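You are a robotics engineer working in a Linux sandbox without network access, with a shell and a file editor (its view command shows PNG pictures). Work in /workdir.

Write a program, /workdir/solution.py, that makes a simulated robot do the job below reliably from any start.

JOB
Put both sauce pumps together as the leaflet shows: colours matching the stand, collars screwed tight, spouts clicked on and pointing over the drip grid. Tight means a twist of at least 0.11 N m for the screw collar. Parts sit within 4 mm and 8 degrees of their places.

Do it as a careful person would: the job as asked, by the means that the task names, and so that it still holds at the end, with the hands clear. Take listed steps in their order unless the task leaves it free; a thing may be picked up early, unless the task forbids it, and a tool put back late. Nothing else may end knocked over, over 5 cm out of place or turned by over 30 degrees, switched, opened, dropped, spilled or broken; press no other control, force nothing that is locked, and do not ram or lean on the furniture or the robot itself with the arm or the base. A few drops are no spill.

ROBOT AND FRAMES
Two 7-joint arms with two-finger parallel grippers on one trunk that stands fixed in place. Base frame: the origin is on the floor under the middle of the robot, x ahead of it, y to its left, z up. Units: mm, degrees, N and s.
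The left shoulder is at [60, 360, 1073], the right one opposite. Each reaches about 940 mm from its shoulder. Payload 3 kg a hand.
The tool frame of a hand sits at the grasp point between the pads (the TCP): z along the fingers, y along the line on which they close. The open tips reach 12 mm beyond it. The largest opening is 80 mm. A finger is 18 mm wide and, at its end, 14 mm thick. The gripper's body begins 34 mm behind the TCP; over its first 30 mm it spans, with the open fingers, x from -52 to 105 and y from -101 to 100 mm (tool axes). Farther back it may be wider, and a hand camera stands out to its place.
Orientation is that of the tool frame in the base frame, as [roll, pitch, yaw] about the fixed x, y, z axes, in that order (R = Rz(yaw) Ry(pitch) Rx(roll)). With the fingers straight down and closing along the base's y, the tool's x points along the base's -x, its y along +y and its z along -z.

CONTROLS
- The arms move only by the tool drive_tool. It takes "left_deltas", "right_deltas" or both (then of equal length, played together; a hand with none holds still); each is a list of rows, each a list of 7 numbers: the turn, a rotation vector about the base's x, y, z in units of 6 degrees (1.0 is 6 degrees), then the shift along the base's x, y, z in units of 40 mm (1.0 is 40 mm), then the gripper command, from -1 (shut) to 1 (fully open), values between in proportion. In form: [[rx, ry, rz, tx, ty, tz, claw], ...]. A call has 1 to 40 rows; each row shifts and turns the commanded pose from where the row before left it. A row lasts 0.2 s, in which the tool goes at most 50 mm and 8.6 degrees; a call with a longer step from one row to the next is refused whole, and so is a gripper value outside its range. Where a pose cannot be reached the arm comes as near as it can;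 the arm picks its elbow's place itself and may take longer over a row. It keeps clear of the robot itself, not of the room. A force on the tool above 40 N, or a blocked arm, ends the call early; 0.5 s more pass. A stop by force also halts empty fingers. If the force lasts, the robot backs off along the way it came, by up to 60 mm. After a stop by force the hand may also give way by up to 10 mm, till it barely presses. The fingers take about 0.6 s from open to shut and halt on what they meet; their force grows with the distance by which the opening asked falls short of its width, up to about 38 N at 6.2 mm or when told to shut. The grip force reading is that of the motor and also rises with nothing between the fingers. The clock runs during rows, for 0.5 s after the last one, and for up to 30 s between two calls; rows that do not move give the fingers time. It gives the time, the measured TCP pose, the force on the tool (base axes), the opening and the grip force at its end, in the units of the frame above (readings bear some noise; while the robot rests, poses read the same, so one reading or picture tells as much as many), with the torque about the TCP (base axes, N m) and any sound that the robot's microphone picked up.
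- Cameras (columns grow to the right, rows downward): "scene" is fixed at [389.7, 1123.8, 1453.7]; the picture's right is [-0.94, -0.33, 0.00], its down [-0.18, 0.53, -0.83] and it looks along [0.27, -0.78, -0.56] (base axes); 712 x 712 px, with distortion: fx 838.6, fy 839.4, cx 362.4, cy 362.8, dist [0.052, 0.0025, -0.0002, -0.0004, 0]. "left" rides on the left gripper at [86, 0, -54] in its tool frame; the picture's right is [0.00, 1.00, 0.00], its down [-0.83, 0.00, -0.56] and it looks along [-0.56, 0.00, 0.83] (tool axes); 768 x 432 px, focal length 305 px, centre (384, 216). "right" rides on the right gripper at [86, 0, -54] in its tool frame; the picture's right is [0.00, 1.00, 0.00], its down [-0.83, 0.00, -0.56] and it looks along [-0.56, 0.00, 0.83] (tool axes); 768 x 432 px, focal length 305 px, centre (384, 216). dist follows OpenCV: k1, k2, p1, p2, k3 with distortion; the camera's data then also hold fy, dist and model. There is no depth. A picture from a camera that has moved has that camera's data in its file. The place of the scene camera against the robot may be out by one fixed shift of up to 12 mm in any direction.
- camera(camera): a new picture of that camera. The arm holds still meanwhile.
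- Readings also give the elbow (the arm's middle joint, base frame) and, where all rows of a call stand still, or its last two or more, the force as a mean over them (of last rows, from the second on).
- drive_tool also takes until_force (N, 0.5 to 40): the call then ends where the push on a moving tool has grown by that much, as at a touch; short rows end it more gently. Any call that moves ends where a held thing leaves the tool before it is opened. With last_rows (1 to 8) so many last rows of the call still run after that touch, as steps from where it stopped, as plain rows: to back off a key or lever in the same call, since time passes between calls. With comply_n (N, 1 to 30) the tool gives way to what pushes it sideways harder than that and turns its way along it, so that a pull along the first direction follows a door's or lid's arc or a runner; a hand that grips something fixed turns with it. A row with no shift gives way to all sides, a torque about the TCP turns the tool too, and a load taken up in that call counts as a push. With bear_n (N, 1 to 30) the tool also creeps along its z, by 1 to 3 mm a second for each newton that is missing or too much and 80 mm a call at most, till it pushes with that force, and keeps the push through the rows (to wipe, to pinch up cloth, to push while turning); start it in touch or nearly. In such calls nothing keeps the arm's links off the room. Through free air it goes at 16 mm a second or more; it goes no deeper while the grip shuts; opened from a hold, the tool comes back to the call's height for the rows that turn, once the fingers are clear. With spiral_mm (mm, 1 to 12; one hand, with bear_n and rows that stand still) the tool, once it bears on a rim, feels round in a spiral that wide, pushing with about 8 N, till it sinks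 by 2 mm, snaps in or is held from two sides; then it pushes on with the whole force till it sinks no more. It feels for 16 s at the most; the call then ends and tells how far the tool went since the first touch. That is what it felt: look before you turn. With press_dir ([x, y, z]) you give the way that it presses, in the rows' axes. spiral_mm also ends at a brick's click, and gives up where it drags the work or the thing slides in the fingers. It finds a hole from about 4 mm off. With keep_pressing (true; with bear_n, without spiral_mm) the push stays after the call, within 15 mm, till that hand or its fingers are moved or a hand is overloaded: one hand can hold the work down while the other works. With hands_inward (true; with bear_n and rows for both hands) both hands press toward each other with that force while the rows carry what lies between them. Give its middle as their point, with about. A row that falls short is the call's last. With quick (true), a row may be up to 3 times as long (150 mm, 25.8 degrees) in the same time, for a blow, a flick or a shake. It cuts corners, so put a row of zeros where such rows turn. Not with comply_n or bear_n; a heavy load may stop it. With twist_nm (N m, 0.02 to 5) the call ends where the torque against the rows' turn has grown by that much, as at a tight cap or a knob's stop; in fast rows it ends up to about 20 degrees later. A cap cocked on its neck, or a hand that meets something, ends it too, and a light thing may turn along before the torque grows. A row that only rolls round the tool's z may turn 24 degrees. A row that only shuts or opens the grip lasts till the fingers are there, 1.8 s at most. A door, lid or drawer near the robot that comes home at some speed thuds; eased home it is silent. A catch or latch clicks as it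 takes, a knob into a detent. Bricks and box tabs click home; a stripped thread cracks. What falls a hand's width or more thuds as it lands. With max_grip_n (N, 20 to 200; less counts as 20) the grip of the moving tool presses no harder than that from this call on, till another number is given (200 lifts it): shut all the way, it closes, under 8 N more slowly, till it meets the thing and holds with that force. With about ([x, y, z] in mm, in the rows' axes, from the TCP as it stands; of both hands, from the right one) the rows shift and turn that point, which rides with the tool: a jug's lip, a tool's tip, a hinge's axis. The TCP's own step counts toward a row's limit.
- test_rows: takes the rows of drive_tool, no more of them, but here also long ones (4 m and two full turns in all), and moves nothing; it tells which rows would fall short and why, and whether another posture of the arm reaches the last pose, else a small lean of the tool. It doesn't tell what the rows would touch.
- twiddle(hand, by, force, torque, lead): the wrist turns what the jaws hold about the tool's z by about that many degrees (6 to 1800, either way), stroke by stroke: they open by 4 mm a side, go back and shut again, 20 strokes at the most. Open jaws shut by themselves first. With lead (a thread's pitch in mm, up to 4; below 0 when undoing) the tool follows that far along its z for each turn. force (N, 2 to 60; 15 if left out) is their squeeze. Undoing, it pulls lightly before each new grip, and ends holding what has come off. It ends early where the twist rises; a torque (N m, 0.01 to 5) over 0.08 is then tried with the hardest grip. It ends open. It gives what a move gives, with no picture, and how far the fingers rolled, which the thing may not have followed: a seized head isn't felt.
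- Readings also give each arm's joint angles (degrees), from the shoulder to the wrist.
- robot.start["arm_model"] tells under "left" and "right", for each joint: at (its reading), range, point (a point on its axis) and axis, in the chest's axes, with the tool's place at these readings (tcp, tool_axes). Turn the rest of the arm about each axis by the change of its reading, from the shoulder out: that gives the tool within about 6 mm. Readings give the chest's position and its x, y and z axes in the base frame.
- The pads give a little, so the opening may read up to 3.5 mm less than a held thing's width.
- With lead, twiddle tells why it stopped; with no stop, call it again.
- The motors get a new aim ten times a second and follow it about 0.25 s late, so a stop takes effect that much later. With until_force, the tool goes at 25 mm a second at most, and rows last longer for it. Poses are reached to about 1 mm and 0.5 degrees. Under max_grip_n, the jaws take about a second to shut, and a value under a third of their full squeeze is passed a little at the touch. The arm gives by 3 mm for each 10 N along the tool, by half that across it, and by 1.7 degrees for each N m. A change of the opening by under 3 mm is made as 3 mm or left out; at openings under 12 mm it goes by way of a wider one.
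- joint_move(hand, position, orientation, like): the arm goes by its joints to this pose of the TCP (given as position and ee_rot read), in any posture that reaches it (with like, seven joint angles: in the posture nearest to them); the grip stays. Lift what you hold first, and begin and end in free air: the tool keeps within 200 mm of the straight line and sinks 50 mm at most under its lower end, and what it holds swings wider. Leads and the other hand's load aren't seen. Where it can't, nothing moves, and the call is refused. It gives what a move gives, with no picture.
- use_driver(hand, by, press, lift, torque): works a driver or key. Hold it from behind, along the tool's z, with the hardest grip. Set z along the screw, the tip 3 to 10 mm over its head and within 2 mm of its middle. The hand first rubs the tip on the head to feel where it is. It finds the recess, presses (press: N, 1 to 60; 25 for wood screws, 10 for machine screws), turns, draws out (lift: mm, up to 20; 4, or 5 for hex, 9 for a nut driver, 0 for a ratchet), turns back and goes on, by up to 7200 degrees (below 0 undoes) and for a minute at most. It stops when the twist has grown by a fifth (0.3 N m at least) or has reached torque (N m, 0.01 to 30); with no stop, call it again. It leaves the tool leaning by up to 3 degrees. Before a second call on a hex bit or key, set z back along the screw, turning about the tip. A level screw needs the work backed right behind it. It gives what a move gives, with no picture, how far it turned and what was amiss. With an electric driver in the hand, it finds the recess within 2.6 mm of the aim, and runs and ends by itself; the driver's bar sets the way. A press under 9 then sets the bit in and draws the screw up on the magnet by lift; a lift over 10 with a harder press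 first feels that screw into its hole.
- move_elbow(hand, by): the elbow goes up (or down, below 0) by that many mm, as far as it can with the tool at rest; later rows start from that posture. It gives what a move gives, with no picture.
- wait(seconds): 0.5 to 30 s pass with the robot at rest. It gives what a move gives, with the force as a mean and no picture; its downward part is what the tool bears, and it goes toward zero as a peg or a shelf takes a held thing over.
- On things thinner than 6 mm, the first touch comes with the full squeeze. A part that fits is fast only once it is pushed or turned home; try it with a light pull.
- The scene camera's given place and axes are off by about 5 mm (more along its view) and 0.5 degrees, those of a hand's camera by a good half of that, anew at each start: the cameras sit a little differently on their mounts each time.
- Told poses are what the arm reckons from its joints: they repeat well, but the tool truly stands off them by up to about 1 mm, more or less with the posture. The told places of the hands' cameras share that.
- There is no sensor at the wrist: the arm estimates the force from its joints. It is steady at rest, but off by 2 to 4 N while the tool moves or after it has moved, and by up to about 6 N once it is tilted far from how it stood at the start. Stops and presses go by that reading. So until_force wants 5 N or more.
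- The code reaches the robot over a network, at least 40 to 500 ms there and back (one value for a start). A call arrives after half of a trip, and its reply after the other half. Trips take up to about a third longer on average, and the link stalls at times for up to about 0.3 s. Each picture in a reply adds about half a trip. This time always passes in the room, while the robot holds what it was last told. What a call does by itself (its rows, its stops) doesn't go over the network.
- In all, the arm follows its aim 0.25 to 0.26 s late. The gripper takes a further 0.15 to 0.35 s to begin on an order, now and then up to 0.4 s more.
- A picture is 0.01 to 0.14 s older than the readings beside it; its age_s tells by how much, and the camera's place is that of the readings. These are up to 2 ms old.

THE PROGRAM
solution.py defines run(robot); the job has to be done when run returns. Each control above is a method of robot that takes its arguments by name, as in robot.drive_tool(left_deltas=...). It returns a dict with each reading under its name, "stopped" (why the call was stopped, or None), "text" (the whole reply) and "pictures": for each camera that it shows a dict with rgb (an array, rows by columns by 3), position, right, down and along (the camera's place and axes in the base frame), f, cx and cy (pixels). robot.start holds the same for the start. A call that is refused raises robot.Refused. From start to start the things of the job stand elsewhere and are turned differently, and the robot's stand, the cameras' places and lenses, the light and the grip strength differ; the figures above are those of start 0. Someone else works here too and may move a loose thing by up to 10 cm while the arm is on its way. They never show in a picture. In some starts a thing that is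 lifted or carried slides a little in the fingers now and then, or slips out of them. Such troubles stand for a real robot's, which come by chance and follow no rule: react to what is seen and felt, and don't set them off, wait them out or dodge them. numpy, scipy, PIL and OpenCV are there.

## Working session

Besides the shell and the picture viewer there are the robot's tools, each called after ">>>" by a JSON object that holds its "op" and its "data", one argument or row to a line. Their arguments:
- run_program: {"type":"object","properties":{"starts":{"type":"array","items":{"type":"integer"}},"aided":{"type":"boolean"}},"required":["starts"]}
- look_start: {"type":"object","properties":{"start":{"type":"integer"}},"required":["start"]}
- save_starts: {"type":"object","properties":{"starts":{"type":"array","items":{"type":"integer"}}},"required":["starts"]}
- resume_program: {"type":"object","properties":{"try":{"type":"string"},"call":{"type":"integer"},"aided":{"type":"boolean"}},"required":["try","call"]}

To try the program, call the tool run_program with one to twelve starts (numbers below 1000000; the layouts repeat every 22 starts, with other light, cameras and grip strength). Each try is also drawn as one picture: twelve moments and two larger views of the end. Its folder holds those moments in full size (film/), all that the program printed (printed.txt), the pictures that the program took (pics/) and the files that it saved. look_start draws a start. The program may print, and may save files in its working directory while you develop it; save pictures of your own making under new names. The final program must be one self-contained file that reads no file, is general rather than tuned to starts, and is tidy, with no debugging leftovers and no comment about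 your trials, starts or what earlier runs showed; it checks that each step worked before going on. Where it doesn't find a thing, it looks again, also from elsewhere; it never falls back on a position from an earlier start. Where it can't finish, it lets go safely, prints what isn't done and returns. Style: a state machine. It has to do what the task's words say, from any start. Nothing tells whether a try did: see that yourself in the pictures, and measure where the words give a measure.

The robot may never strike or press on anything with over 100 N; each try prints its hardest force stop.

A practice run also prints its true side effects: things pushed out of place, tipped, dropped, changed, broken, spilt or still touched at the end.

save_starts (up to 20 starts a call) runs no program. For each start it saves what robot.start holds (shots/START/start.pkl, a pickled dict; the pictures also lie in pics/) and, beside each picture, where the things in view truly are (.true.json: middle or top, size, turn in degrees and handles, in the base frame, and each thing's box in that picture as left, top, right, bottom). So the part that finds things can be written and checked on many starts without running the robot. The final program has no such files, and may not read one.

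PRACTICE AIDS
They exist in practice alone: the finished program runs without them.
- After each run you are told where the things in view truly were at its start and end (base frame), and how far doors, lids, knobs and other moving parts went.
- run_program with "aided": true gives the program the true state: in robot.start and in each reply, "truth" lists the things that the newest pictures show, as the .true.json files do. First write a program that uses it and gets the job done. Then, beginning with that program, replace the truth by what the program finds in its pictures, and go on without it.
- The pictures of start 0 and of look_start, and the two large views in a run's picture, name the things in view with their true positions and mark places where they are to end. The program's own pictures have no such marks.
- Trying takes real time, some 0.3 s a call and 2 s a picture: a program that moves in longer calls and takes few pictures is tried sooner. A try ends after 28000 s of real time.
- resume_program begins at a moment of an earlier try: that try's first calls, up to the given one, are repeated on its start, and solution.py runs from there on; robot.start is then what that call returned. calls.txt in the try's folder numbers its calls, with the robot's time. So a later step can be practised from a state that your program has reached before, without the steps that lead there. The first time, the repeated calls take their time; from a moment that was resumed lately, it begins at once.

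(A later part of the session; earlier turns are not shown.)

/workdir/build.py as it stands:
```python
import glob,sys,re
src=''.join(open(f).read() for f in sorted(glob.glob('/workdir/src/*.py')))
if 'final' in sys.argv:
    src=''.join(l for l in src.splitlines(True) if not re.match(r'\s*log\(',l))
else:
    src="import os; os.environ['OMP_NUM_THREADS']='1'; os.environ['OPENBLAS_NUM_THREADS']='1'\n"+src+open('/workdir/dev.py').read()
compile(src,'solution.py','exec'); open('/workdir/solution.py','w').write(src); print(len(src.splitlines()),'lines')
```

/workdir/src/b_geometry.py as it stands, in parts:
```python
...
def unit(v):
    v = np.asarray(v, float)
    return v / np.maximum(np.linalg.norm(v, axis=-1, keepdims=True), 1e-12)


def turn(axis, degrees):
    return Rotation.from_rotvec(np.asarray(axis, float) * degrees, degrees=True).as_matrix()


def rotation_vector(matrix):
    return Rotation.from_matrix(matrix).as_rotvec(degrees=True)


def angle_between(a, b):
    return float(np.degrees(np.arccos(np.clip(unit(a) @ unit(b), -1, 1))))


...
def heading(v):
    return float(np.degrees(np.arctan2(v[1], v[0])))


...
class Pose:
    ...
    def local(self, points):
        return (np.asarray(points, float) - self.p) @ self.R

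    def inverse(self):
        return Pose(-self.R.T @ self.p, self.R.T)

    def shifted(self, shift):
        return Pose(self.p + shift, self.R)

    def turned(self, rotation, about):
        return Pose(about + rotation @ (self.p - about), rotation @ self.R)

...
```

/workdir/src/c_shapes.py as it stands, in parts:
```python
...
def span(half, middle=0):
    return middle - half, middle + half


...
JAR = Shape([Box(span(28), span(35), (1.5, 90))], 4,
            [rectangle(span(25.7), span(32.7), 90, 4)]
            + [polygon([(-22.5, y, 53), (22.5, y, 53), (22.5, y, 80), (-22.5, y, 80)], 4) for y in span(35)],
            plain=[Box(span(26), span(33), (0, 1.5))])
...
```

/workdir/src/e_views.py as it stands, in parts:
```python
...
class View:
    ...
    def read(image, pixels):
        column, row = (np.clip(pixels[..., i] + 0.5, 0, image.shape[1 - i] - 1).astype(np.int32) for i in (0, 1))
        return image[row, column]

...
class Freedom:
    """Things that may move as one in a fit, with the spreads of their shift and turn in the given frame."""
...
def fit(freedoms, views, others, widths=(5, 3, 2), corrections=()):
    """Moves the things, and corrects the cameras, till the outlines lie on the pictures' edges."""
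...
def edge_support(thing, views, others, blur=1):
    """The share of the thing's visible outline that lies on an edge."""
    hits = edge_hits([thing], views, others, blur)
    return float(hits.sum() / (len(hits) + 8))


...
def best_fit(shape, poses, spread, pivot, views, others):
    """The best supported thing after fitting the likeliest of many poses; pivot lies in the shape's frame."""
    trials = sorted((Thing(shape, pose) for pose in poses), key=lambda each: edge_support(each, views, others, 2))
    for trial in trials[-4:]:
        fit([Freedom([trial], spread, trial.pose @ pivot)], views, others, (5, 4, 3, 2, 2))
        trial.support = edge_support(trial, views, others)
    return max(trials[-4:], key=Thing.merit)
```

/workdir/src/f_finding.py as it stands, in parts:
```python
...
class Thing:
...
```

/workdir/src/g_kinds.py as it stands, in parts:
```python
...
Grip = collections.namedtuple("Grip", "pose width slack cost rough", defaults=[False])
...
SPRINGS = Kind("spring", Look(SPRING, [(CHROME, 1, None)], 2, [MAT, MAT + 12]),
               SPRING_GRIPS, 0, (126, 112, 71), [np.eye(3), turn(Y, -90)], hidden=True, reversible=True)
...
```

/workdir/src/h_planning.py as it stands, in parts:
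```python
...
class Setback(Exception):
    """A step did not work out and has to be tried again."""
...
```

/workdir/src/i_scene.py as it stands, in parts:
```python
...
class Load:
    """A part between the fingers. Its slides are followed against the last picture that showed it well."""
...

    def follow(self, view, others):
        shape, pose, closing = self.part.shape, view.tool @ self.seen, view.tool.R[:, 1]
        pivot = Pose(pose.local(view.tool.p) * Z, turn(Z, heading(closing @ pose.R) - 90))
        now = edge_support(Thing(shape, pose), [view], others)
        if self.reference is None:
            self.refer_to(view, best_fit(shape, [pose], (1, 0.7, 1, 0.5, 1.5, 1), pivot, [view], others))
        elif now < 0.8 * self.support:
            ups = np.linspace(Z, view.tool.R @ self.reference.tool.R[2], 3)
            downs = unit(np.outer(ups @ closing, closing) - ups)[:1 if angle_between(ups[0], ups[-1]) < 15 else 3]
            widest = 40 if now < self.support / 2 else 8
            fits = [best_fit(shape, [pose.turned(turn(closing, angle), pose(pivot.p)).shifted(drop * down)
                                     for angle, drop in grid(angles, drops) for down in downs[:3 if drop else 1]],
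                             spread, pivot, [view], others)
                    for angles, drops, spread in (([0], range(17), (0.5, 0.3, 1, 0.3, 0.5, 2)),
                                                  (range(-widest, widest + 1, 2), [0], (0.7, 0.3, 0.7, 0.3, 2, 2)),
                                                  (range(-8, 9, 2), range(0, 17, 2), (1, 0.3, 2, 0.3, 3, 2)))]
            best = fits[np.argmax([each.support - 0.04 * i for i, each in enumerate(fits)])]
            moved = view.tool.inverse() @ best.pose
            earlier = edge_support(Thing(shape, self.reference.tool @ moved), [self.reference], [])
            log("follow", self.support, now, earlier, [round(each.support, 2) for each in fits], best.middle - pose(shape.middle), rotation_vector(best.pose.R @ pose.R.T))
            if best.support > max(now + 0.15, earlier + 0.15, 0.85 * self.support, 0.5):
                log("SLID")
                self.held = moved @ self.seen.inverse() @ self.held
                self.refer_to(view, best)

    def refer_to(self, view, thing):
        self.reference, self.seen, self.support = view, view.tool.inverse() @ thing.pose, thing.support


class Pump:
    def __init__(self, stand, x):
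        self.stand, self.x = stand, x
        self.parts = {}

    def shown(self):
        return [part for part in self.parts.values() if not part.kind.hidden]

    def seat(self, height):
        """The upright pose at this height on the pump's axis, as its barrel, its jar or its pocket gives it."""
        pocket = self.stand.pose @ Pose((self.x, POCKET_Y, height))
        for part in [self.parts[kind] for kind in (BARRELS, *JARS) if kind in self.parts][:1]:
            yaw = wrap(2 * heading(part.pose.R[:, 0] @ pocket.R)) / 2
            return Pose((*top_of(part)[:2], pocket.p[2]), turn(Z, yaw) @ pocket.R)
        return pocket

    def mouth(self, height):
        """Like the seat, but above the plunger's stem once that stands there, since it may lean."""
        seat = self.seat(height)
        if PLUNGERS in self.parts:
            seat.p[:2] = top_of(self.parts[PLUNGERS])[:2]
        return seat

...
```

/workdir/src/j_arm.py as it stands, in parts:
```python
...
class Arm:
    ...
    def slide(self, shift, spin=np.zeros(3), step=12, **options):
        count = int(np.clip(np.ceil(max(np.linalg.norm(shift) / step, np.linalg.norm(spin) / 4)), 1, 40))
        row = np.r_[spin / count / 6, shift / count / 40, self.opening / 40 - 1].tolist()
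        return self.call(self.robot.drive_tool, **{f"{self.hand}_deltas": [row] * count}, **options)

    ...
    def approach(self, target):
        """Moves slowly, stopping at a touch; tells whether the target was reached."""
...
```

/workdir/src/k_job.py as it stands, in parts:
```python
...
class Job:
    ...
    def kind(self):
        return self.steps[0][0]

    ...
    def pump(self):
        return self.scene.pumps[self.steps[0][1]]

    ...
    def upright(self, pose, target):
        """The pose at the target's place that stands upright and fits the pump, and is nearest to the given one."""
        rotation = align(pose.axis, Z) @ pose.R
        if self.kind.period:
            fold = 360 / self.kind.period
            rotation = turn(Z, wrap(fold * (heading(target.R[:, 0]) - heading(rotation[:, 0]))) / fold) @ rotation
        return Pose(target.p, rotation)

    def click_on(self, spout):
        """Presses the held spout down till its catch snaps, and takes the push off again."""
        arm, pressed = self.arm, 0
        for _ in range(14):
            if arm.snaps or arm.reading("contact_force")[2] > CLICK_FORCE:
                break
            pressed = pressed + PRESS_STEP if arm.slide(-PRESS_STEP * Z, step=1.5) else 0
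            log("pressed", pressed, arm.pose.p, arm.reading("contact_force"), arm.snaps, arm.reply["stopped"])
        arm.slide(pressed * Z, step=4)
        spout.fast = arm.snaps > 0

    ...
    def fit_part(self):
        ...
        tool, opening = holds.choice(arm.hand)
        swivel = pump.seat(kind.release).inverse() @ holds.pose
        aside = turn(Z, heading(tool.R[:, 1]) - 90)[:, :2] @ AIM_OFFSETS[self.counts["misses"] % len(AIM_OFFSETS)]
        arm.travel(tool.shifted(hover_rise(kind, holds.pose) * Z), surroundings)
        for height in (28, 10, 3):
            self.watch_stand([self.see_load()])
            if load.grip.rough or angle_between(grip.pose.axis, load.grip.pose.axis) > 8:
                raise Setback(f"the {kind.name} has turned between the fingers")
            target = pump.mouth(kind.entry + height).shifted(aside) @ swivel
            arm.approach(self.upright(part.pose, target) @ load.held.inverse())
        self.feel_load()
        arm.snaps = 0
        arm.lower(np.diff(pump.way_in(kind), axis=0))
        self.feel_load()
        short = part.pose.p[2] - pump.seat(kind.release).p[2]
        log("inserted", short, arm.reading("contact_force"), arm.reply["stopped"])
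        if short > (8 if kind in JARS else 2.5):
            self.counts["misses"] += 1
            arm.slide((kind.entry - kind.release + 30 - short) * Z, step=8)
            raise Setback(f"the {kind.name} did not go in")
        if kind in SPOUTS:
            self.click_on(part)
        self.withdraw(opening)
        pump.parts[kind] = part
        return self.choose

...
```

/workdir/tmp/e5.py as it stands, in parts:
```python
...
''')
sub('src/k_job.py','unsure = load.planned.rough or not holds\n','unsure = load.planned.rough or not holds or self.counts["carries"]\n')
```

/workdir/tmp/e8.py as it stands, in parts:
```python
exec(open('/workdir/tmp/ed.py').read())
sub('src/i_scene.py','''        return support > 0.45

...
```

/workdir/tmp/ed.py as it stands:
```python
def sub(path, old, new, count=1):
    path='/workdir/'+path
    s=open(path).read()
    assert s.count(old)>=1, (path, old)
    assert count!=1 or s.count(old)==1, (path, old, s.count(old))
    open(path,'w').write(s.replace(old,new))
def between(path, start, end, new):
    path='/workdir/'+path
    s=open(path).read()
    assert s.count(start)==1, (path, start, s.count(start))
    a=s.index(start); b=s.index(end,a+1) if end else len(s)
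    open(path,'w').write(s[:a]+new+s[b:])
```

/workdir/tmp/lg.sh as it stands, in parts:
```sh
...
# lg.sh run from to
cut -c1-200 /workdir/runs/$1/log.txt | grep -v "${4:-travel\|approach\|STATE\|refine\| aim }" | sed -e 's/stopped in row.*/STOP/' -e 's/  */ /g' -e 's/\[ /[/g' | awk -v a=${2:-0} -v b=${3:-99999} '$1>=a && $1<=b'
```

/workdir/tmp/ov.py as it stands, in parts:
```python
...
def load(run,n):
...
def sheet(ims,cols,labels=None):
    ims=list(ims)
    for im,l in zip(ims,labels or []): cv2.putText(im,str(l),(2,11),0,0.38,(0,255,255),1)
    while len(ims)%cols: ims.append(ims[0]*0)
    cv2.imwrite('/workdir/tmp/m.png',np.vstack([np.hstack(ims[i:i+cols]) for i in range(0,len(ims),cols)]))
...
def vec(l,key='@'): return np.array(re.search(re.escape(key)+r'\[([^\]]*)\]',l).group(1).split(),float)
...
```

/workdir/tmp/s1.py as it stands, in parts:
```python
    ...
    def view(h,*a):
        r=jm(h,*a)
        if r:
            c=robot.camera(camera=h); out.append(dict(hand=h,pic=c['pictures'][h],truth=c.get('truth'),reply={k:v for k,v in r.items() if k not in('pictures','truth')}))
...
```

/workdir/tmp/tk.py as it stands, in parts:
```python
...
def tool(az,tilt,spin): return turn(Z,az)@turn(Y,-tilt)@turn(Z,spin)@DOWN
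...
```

View /workdir/tmp/m.png

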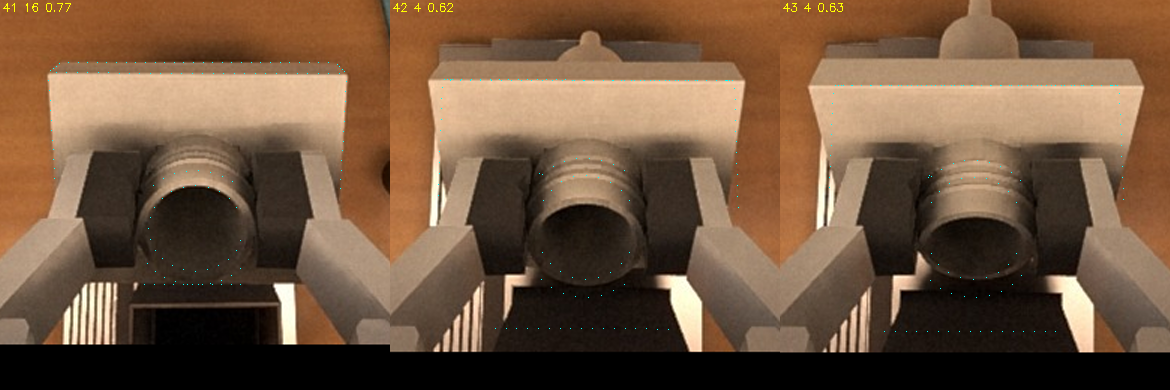

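```bash
cd /workdir && cat > tmp/e9.py <<'E'
exec(open('/workdir/tmp/ed.py').read())
between('src/i_scene.py','''    def follow(self''','''    def refer_to(''','''    def follow(self, view, others):
        """Follows the part in a new picture; one that is lost to sight counts as roughly held from then on."""
        shape, pose = self.part.shape, view.tool @ self.seen
        pivot = Pose(pose.local(view.tool.p) * Z, turn(Z, heading(view.tool.R[:, 1] @ pose.R) - 90))
        if self.reference is None:
            self.refer_to(view, best_fit(shape, [pose], (1, 0.7, 1, 0.5, 1.5, 1), pivot, [view], others))
            return
        now = edge_support(Thing(shape, pose), [view], others)
        if now > 0.8 * self.support:
            return
        best = self.likeliest_slide(view, others, pivot, far=now < 0.6 * self.support)
        moved = view.tool.inverse() @ best.pose
        earlier = edge_support(Thing(shape, self.reference.tool @ moved), [self.reference], [])
        log("follow", self.support, now, earlier, best.support, best.middle - pose(shape.middle), rotation_vector(best.pose.R @ pose.R.T))
        if best.support > max(now + 0.15, earlier + 0.15, 0.85 * self.support, 0.5):
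            log("SLID")
            self.held = moved @ self.seen.inverse() @ self.held
            self.refer_to(view, best)
        elif now < 0.4 * self.support:
            log("LOST")
            self.planned = self.planned._replace(rough=True)

    def likeliest_slide(self, view, others, pivot, far):
        """The part as it has dropped or swung between the pads; the simpler slides are preferred."""
        pose, closing = view.tool @ self.seen, view.tool.R[:, 1]
        ups = np.linspace(Z, view.tool.R @ self.reference.tool.R[2], 3)
        downs = unit(np.outer(ups @ closing, closing) - ups)[:1 if angle_between(ups[0], ups[-1]) < 15 else 3]

        def search(angles, drops, spread):
            poses = [pose.turned(turn(closing, angle), pose(pivot.p)).shifted(drop * down)
                     for angle, drop in grid(angles, drops) for down in downs[:3 if drop else 1]]
            return best_fit(self.part.shape, poses, spread, pivot, [view], others)

        fits = [search([0], range(17), (0.5, 0.3, 1, 0.3, 0.5, 2)),
                search(range(-8, 9, 2), [0], (0.7, 0.3, 0.7, 0.3, 2, 2)),
                search(range(-8, 9, 2), range(0, 17, 2), (1, 0.3, 2, 0.3, 3, 2))]
        if far:
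            fits.append(max((search(span(1.5, angle), (0, 3, 6), (2, 0.3, 2, 0.3, 3, 2))
                             for angle in range(-48, 49, 6)), key=Thing.merit))
        return fits[np.argmax([each.support - 0.04 * min(i, 2) for i, each in enumerate(fits)])]

''')
sub('src/k_job.py','''            target = pump.mouth(kind.entry + height).shifted(aside) @ swivel
            arm.approach(self.upright(part.pose, target) @ load.held.inverse())
''','''            target = self.upright(part.pose, pump.mouth(kind.entry + height).shifted(aside) @ swivel)
            target = target @ load.held.inverse()
            if not arm.approach(target) and arm.pose.p[2] > target.p[2] + 4:
                self.draw_out("met something on its way in")
''')
sub('src/k_job.py','''            self.counts["misses"] += 1
            arm.slide((kind.entry - kind.release + 30 - short) * Z, step=8)
            raise Setback(f"the {kind.name} did not go in")
''','''            self.draw_out("did not go in")
''')
sub('src/k_job.py','''    def click_on(self''','''    def draw_out(self, reason):
        """Lifts the held part straight off its pump for another attempt."""
        foot = (self.arm.pose @ self.arm.load.held).p[2]
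        self.counts["misses"] += 1
        self.arm.slide(max(self.pump.seat(self.kind.entry + 30).p[2] - foot, 20) * Z, step=8)
        raise Setback(f"the {self.kind.name} {reason}")

    def click_on(self''')
E
python tmp/e9.py
cat > tmp/x15.py <<'E'
exec(open('/workdir/tmp/ov.py').read())
cv2.setNumThreads(1)
import time; t0=time.time()
msgs=[]
def log(*a): msgs.append(' '.join(f'{x:.2f}' if isinstance(x,float) else str(x) for x in a))
nseq=0
for f in sorted(glob.glob(f'/workdir/runs/{sys.argv[1]}/log.txt')):
    run=f.split('/')[-2]; seqs=[]; rough=False
    for l in open(f):
        if ' plan ' in l: rough='ROUGH' in l or 'plan ball' in l
        if ' closed ' in l: seqs.append(dict(ls=[],follow=False,rough=rough))
        if ' follow ' in l: seqs[-1]['follow']=True
        if ' load ' in l: seqs[-1]['ls'].append(l)
    for s in seqs:
        if not s['follow'] or s['rough']: continue
        nseq+=1; L=None; out=[]; show=False
        for l in s['ls'][:7]:
            n=int(re.search(r'<(\d+)>',l).group(1)); v,th=load(run,n); msgs.clear()
            if L is None: L=Load.__new__(Load); L.part=th[-1]; L.held=L.seen=v.held; L.reference=None; L.planned=Grip(0,0,0,0)
            if not L.planned.rough: L.follow(v,th[:-1])
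            p=v.tool@L.held; m=re.search(r' T([\d.]+) err\[([^\]]*)\] T(\d+)',l); tilt=angle_between(p.axis,Z)
            if m:
                old=np.array(m.group(2).split(),float); new=p(L.part.shape.middle)-(vec(l)-old); tt=float(m.group(3))
                dt=lambda t:min(abs(t-tt),abs(180-t-tt) if L.part.kind is SPRINGS else 999)
                a,b=np.linalg.norm(old)+dt(float(m.group(1)))/2,np.linalg.norm(new)+dt(tilt)/2
                show|=abs(a-b)>2 or 5.5<b<40 or L.planned.rough; out.append(f'{a:.0f}>{b:.0f}'+'L'*L.planned.rough)
            else:
                d=np.linalg.norm(p(L.part.shape.middle)-vec(l)); show|=d>2 or L.planned.rough; out.append(f'd{d:.0f}T{tilt:.0f}'+'L'*L.planned.rough)
        if show: print(run,L.part.kind.name,n,' '.join(out),flush=True)
print(nseq,time.time()-t0)
E
(python tmp/x15.py '022_*' > tmp/o1.txt & (python tmp/x15.py '023_*'; python tmp/x15.py '024_*') > tmp/o2.txt; wait); cat tmp/o1.txt tmp/o2.txt
```

```text
022_start16 barrel 26 1>1 7>7L 1>6L
022_start34 sesame oil jar 30 6>6 6>6 5>5 5>5 4>4 5>5 5>5
18 31.110559463500977
023_start32 barrel 80 2>2 14>1 15>2 15>2 16>3 3>4 3>4
023_start38 spring 109 1>1 5>2 5>2 4>2 5>2 6>4 6>3
30 54.46343207359314
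024_start224 barrel 43 d0T75 d12T22 d21T29 d39T39
024_start229 plunger 103 d0T90 d2T8 d2T8 d1T8 d1T2 d1T2 d1T2
25 43.55575728416443
```

```bash
cd /workdir; for s in 225 227 231; do echo == $s; grep -B9 "jar did not go in" runs/024_start$s/log.txt | grep "load\|touch\|inserted\|follow\|SLID" | sed -e 's/stopped in row.*/STOP/' -e 's/  */ /g' | cut -c1-120 | head -9; done; echo; grep -B6 -A5 "no free way" runs/024_start228/log.txt | sed -e 's/stopped in row.*/STOP/' -e 's/  */ /g' | cut -c1-150;  grep -h "not gripped" -B3 runs/024_*/log.txt | grep "closed\|SETB" | cut -c1-100
```

```text
== 225
122 #59 load sesame oil jar@[775.4 120.5 862.7] T0.0 69.90 <26>
124 #61 load sesame oil jar@[775.9 120.2 845. ] T0.4 69.90 <27>
127 #63 touch [759.9 130.4 868.5] [-0.9 -0.5 -0.6]
128 #64 touch [760. 130.1 868.1] [-0.1 -0.1 -0.5]
128 #64 inserted 40.20 [-0.1 -0.1 -0.5] STOP
136 #70 load sesame oil jar@[775.8 121.2 862.1] T0.1 69.90 <29>
138 #72 load sesame oil jar@[775.1 120.4 844.6] T0.4 69.90 <30>
140 #74 touch [760.2 130.4 868.3] [-0.6 0. -1.8]
142 #75 touch [760.3 130.2 868. ] [-0.7 -0.7 -0.7]
== 227
225 #120 load sesame oil jar@[782. 131. 862.5] T0.6 69.80 <46>
227 #122 load sesame oil jar@[780.2 131.1 844.8] T0.2 69.80 <47>
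229 #124 touch [770.8 132.7 867.6] [ 0.1 -1.6 1.9]
231 #125 touch [771.3 133.1 867.1] [-0.2 -0.7 1.9]
231 #125 inserted 36.99 [-0.2 -0.7 1.9] STOP
238 #131 load sesame oil jar@[781.4 131.2 863.3] T0.1 69.80 <49>
240 #133 load sesame oil jar@[781.9 130.9 844.9] T0.1 69.80 <50>
242 #135 touch [772. 132.1 867. ] [ 1. -0.7 2.3]
244 #136 touch [772.2 132. 866.8] [-0.2 -1. 2.5]
== 231
156 #88 load soy sauce jar@[716.6 166.7 864.1] T0.3 69.90 <34>
158 #90 load soy sauce jar@[715.7 167.9 845.3] T0.3 69.90 <35>
160 #92 touch [716. 167.4 863.6] [-0.1 -0.3 0.9]
162 #93 touch [715.5 167.2 863.4] [-0.4 0.9 1.2]
162 #93 inserted 40.85 [-0.4 0.9 1.2] STOP

1220 #604 lean [ 0.1 0. -0.6] 0.78 0.76
1220 #604 inspect sesame oil spout@[777.6 176. 906.6] T2.4 0.78 [ 0.2 -1.5 156.9] -0.13 <170> <171>
1220 #604 STATE advance sesame oil spout
1220 #604 STATE choose soy sauce spout
1220 #604 plan soy sauce spout@[701.6 -6.1 755.9] T28.8 left 7.17 [ 0. 0. 15.8] 10.00 25.58 False 35.00 None
1220 #604 STATE pick soy sauce spout
1228 #607 SETBACK the left arm finds no free way
1228 #607 STATE recover soy sauce spout
1228 #607 STATE choose soy sauce spout
1228 #607 plan soy sauce spout@[701.6 -6.1 755.9] T28.8 left 7.17 [ 0. 0. 15.8] 10.00 25.58 False 35.00 None
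1228 #607 STATE pick soy sauce spout
1233 #608 travel left [ 648.1 32.5 1041. ] 1006.22 [ 62.3 58.1 -73.4 67.1 66.7 111.3 109.7] 4.27 None
233 #111 closed 0.00 58.60
238 #114 SETBACK the soy sauce jar was not gripped as planned
379 #190 closed 31.00 26
383 #193 SETBACK the barrel was not gripped as planned
328 #184 closed 0.00 26.40
332 #187 SETBACK the barrel was not gripped as planned
```

```bash
cd /workdir && cat > tmp/x16.py <<'E'
exec(open('/workdir/tmp/ov.py').read())
ims=[];lab=[]
for run,n in (('024_start225',27),('024_start227',47),('024_start231',35)):
    im=cv2.imread(f'/workdir/runs/{run}/ov/{n:03d}.jpg'); ims.append(im[330:864,510:1026]); lab.append(run[-3:])
    v,th=load(run,n); j=th[-1]; t=Thing(JAR,j.pose); s0=edge_support(t,[v],th[:-1])
    fit([Freedom([t],(2,2,2,2,2,2),Pose(v.tool.p))],[v],th[:-1],(5,4,3,2,2))
    print(run,s0,edge_support(t,[v],th[:-1]),'foot shift in tool',(t.pose.p-j.pose.p)@v.tool.R,rotation_vector(t.pose.R@j.pose.R.T)@v.tool.R,'tool tilt',angle_between(v.tool.axis,-Z))
sheet(ims,3,lab)
E
python tmp/x16.py; grep "load sesame oil jar\|inserted\|SETB" runs/024_start225/log.txt | sed -n 2,16p | cut -c1-90
```

```text
024_start225 0.31890904121039637 0.596495794011519 foot shift in tool [1.5 0.6 1.5] [-0.2  1.3 -0.4] tool tilt 68.74271612341312
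024_start227 0.11343626553169976 0.7195627542074894 foot shift in tool [1.  1.  0.1] [-0.1  0.4  0.7] tool tilt 32.51783452835196
024_start231 0.5553459247662839 0.657607850558902 foot shift in tool [-0.5 -0.9 -0.1] [ 0.8 -0.3  0.7] tool tilt 30.225578657868077
119 #57 load sesame oil jar@[775.3 119.3 910.1] T0.0 69.90 <25>
122 #59 load sesame oil jar@[775.4 120.5 862.7] T0.0 69.90 <26>
124 #61 load sesame oil jar@[775.9 120.2 845. ] T0.4 69.90 <27>
128 #64 inserted 40.20 [-0.1 -0.1 -0.5] stopped in row 3 (left hand): the force on the too
130 #65 SETBACK the sesame oil jar did not go in
132 #68 load sesame oil jar@[774.9 120.1 911.2] T1.2 69.90 <28>
136 #70 load sesame oil jar@[775.8 121.2 862.1] T0.1 69.90 <29>
138 #72 load sesame oil jar@[775.1 120.4 844.6] T0.4 69.90 <30>
142 #75 inserted 40.80 [-0.7 -0.7 -0.7] stopped in row 3 (left hand): the force on the too
143 #76 SETBACK the sesame oil jar did not go in
145 #79 load sesame oil jar@[775.  121.  910.5] T0.9 69.90 <31>
149 #81 load sesame oil jar@[773.8 121.8 863.5] T0.3 69.90 <32>
151 #83 load sesame oil jar@[773.  121.8 844.5] T0.3 69.90 <33>
157 #86 inserted 1.49 [-0.6  0.  -1.8] stopped in row 2 (left hand): the force on the tool
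206 #115 inserted 0.83 [-1.4  1.8 -0.3] stopped in row 2 (right hand): the force on the to
```

View /workdir/tmp/m.png

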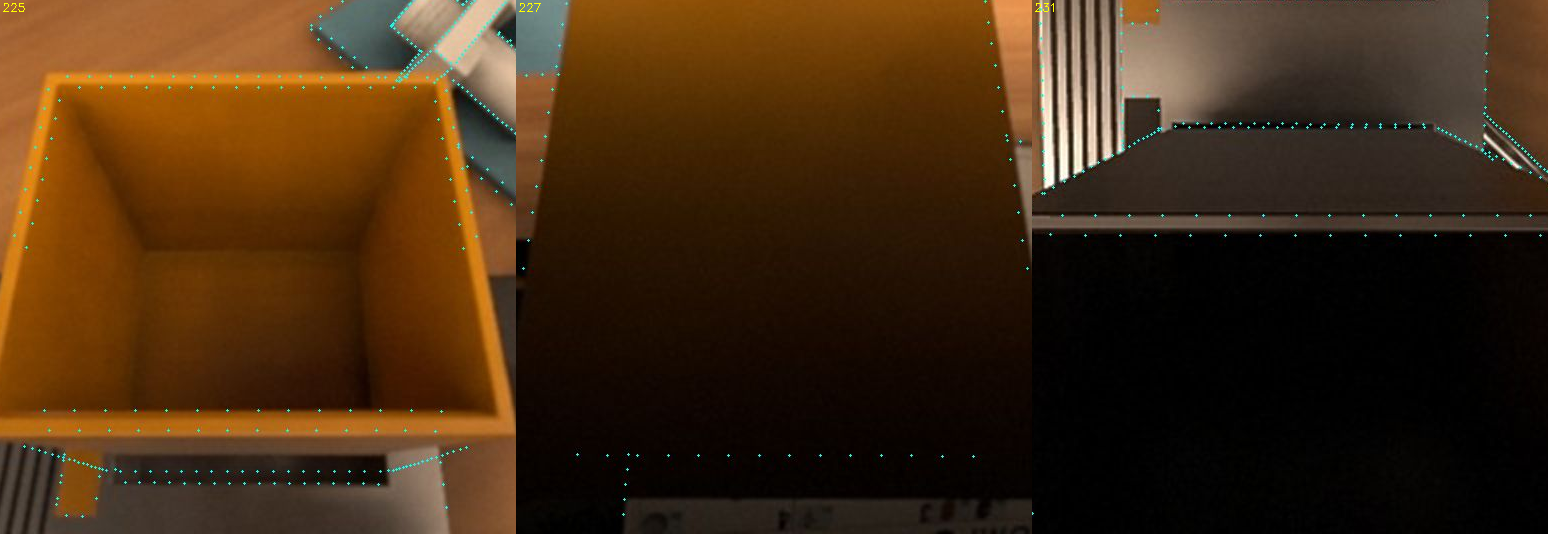

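```bash
cd /workdir && python build.py final && awk 'length>120{print FILENAME":"FNR": "$0}' solution.py; python -m pyflakes solution.py 2>&1 | head; python - <<'E'
import re,ast,collections
s=open('/workdir/solution.py').read(); t=ast.parse(s)
names=collections.Counter(re.findall(r'[A-Za-z_]\w*',s))
for n in ast.walk(t):
    if isinstance(n,(ast.FunctionDef,ast.ClassDef)) and names[n.name]<2 and not n.name.startswith('__'): print('unused def',n.name)
    if isinstance(n,ast.Name) and isinstance(n.ctx,ast.Store) and names[n.id]<2: print('unused var',n.id)
    if isinstance(n,ast.Attribute) and isinstance(n.ctx,ast.Store) and names[n.attr]<2: print('unused attr',n.attr)
    if isinstance(n,ast.FunctionDef):
        used={m.id for m in ast.walk(n) if isinstance(m,ast.Name) and isinstance(m.ctx,ast.Load)}
        st={m.id for m in ast.walk(n) if isinstance(m,ast.Name) and isinstance(m.ctx,ast.Store)}|{a.arg for a in n.args.args}
        u=st-used-{'_','self'}
        if u: print(n.name,'unused locals',u)
E
ls runs/024_start220 | head -20
```

```text
2202 lines
solution.py:1442:             return np.exp(2 * np.log(view.read(view.tones, view.project(self.parts[BARRELS].pose(points))).mean(1)).mean())
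solution.py:1562:             best = best_fit(kind.shape, [part.pose] + poses, (1.5, 1.5, 1.5, 2, 2, 4), Pose(kind.shape.middle), views, things)
solution.py:1564:         if best.support < 0.55 or np.linalg.norm(pocket[:2]) > 7 or not kind.home - 3.5 < pocket[2] < kind.release + 3.5:
solution.py:1601:         early = [part for part in self.loose if parts[0].kind in JARS and part.kind not in JARS and self.hemmed_in(part)]
solution.py:2123:         if kind in SPOUTS and (abs(pump.spout_error(part)) > 3 + self.counts["adjustments"] or not part.fast and not self.counts["adjustments"]):
solution.py:2141:             collar.fast = arm.twiddle(degrees, TIGHTENING_TORQUE * (1 if degrees > 0 else 2), THREAD_PITCH) and degrees > 0
solution.py:2194:         print("Not done:", ", ".join(dict.fromkeys(f"{kind.name} ({PUMP_NAMES[index]} pump)" for kind, index in self.steps)))
python3.13: No module named pyflakes
edges unused locals {'step'}
limbs unused locals {'step', 'eye'}
travel unused locals {'end'}
calls.txt
film
film.png
log.txt
ov
pics
printed.txt
solution.py
```

```bash
cd /workdir && wc -l src/*.py && cat build.py
```

```text
    11 src/a_head.py
   226 src/b_geometry.py
    44 src/c_shapes.py
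    73 src/d_kinematics.py
   225 src/e_views.py
   326 src/f_finding.py
   160 src/g_kinds.py
   225 src/h_planning.py
   380 src/i_scene.py
   135 src/j_arm.py
   423 src/k_job.py
  2228 total
import glob,sys,re
src=''.join(open(f).read() for f in sorted(glob.glob('/workdir/src/*.py')))
if 'final' in sys.argv:
    src=''.join(l for l in src.splitlines(True) if not re.match(r'\s*log\(',l))
else:
    src="import os; os.environ['OMP_NUM_THREADS']='1'; os.environ['OPENBLAS_NUM_THREADS']='1'\n"+src+open('/workdir/dev.py').read()
compile(src,'solution.py','exec'); open('/workdir/solution.py','w').write(src); print(len(src.splitlines()),'lines')
```

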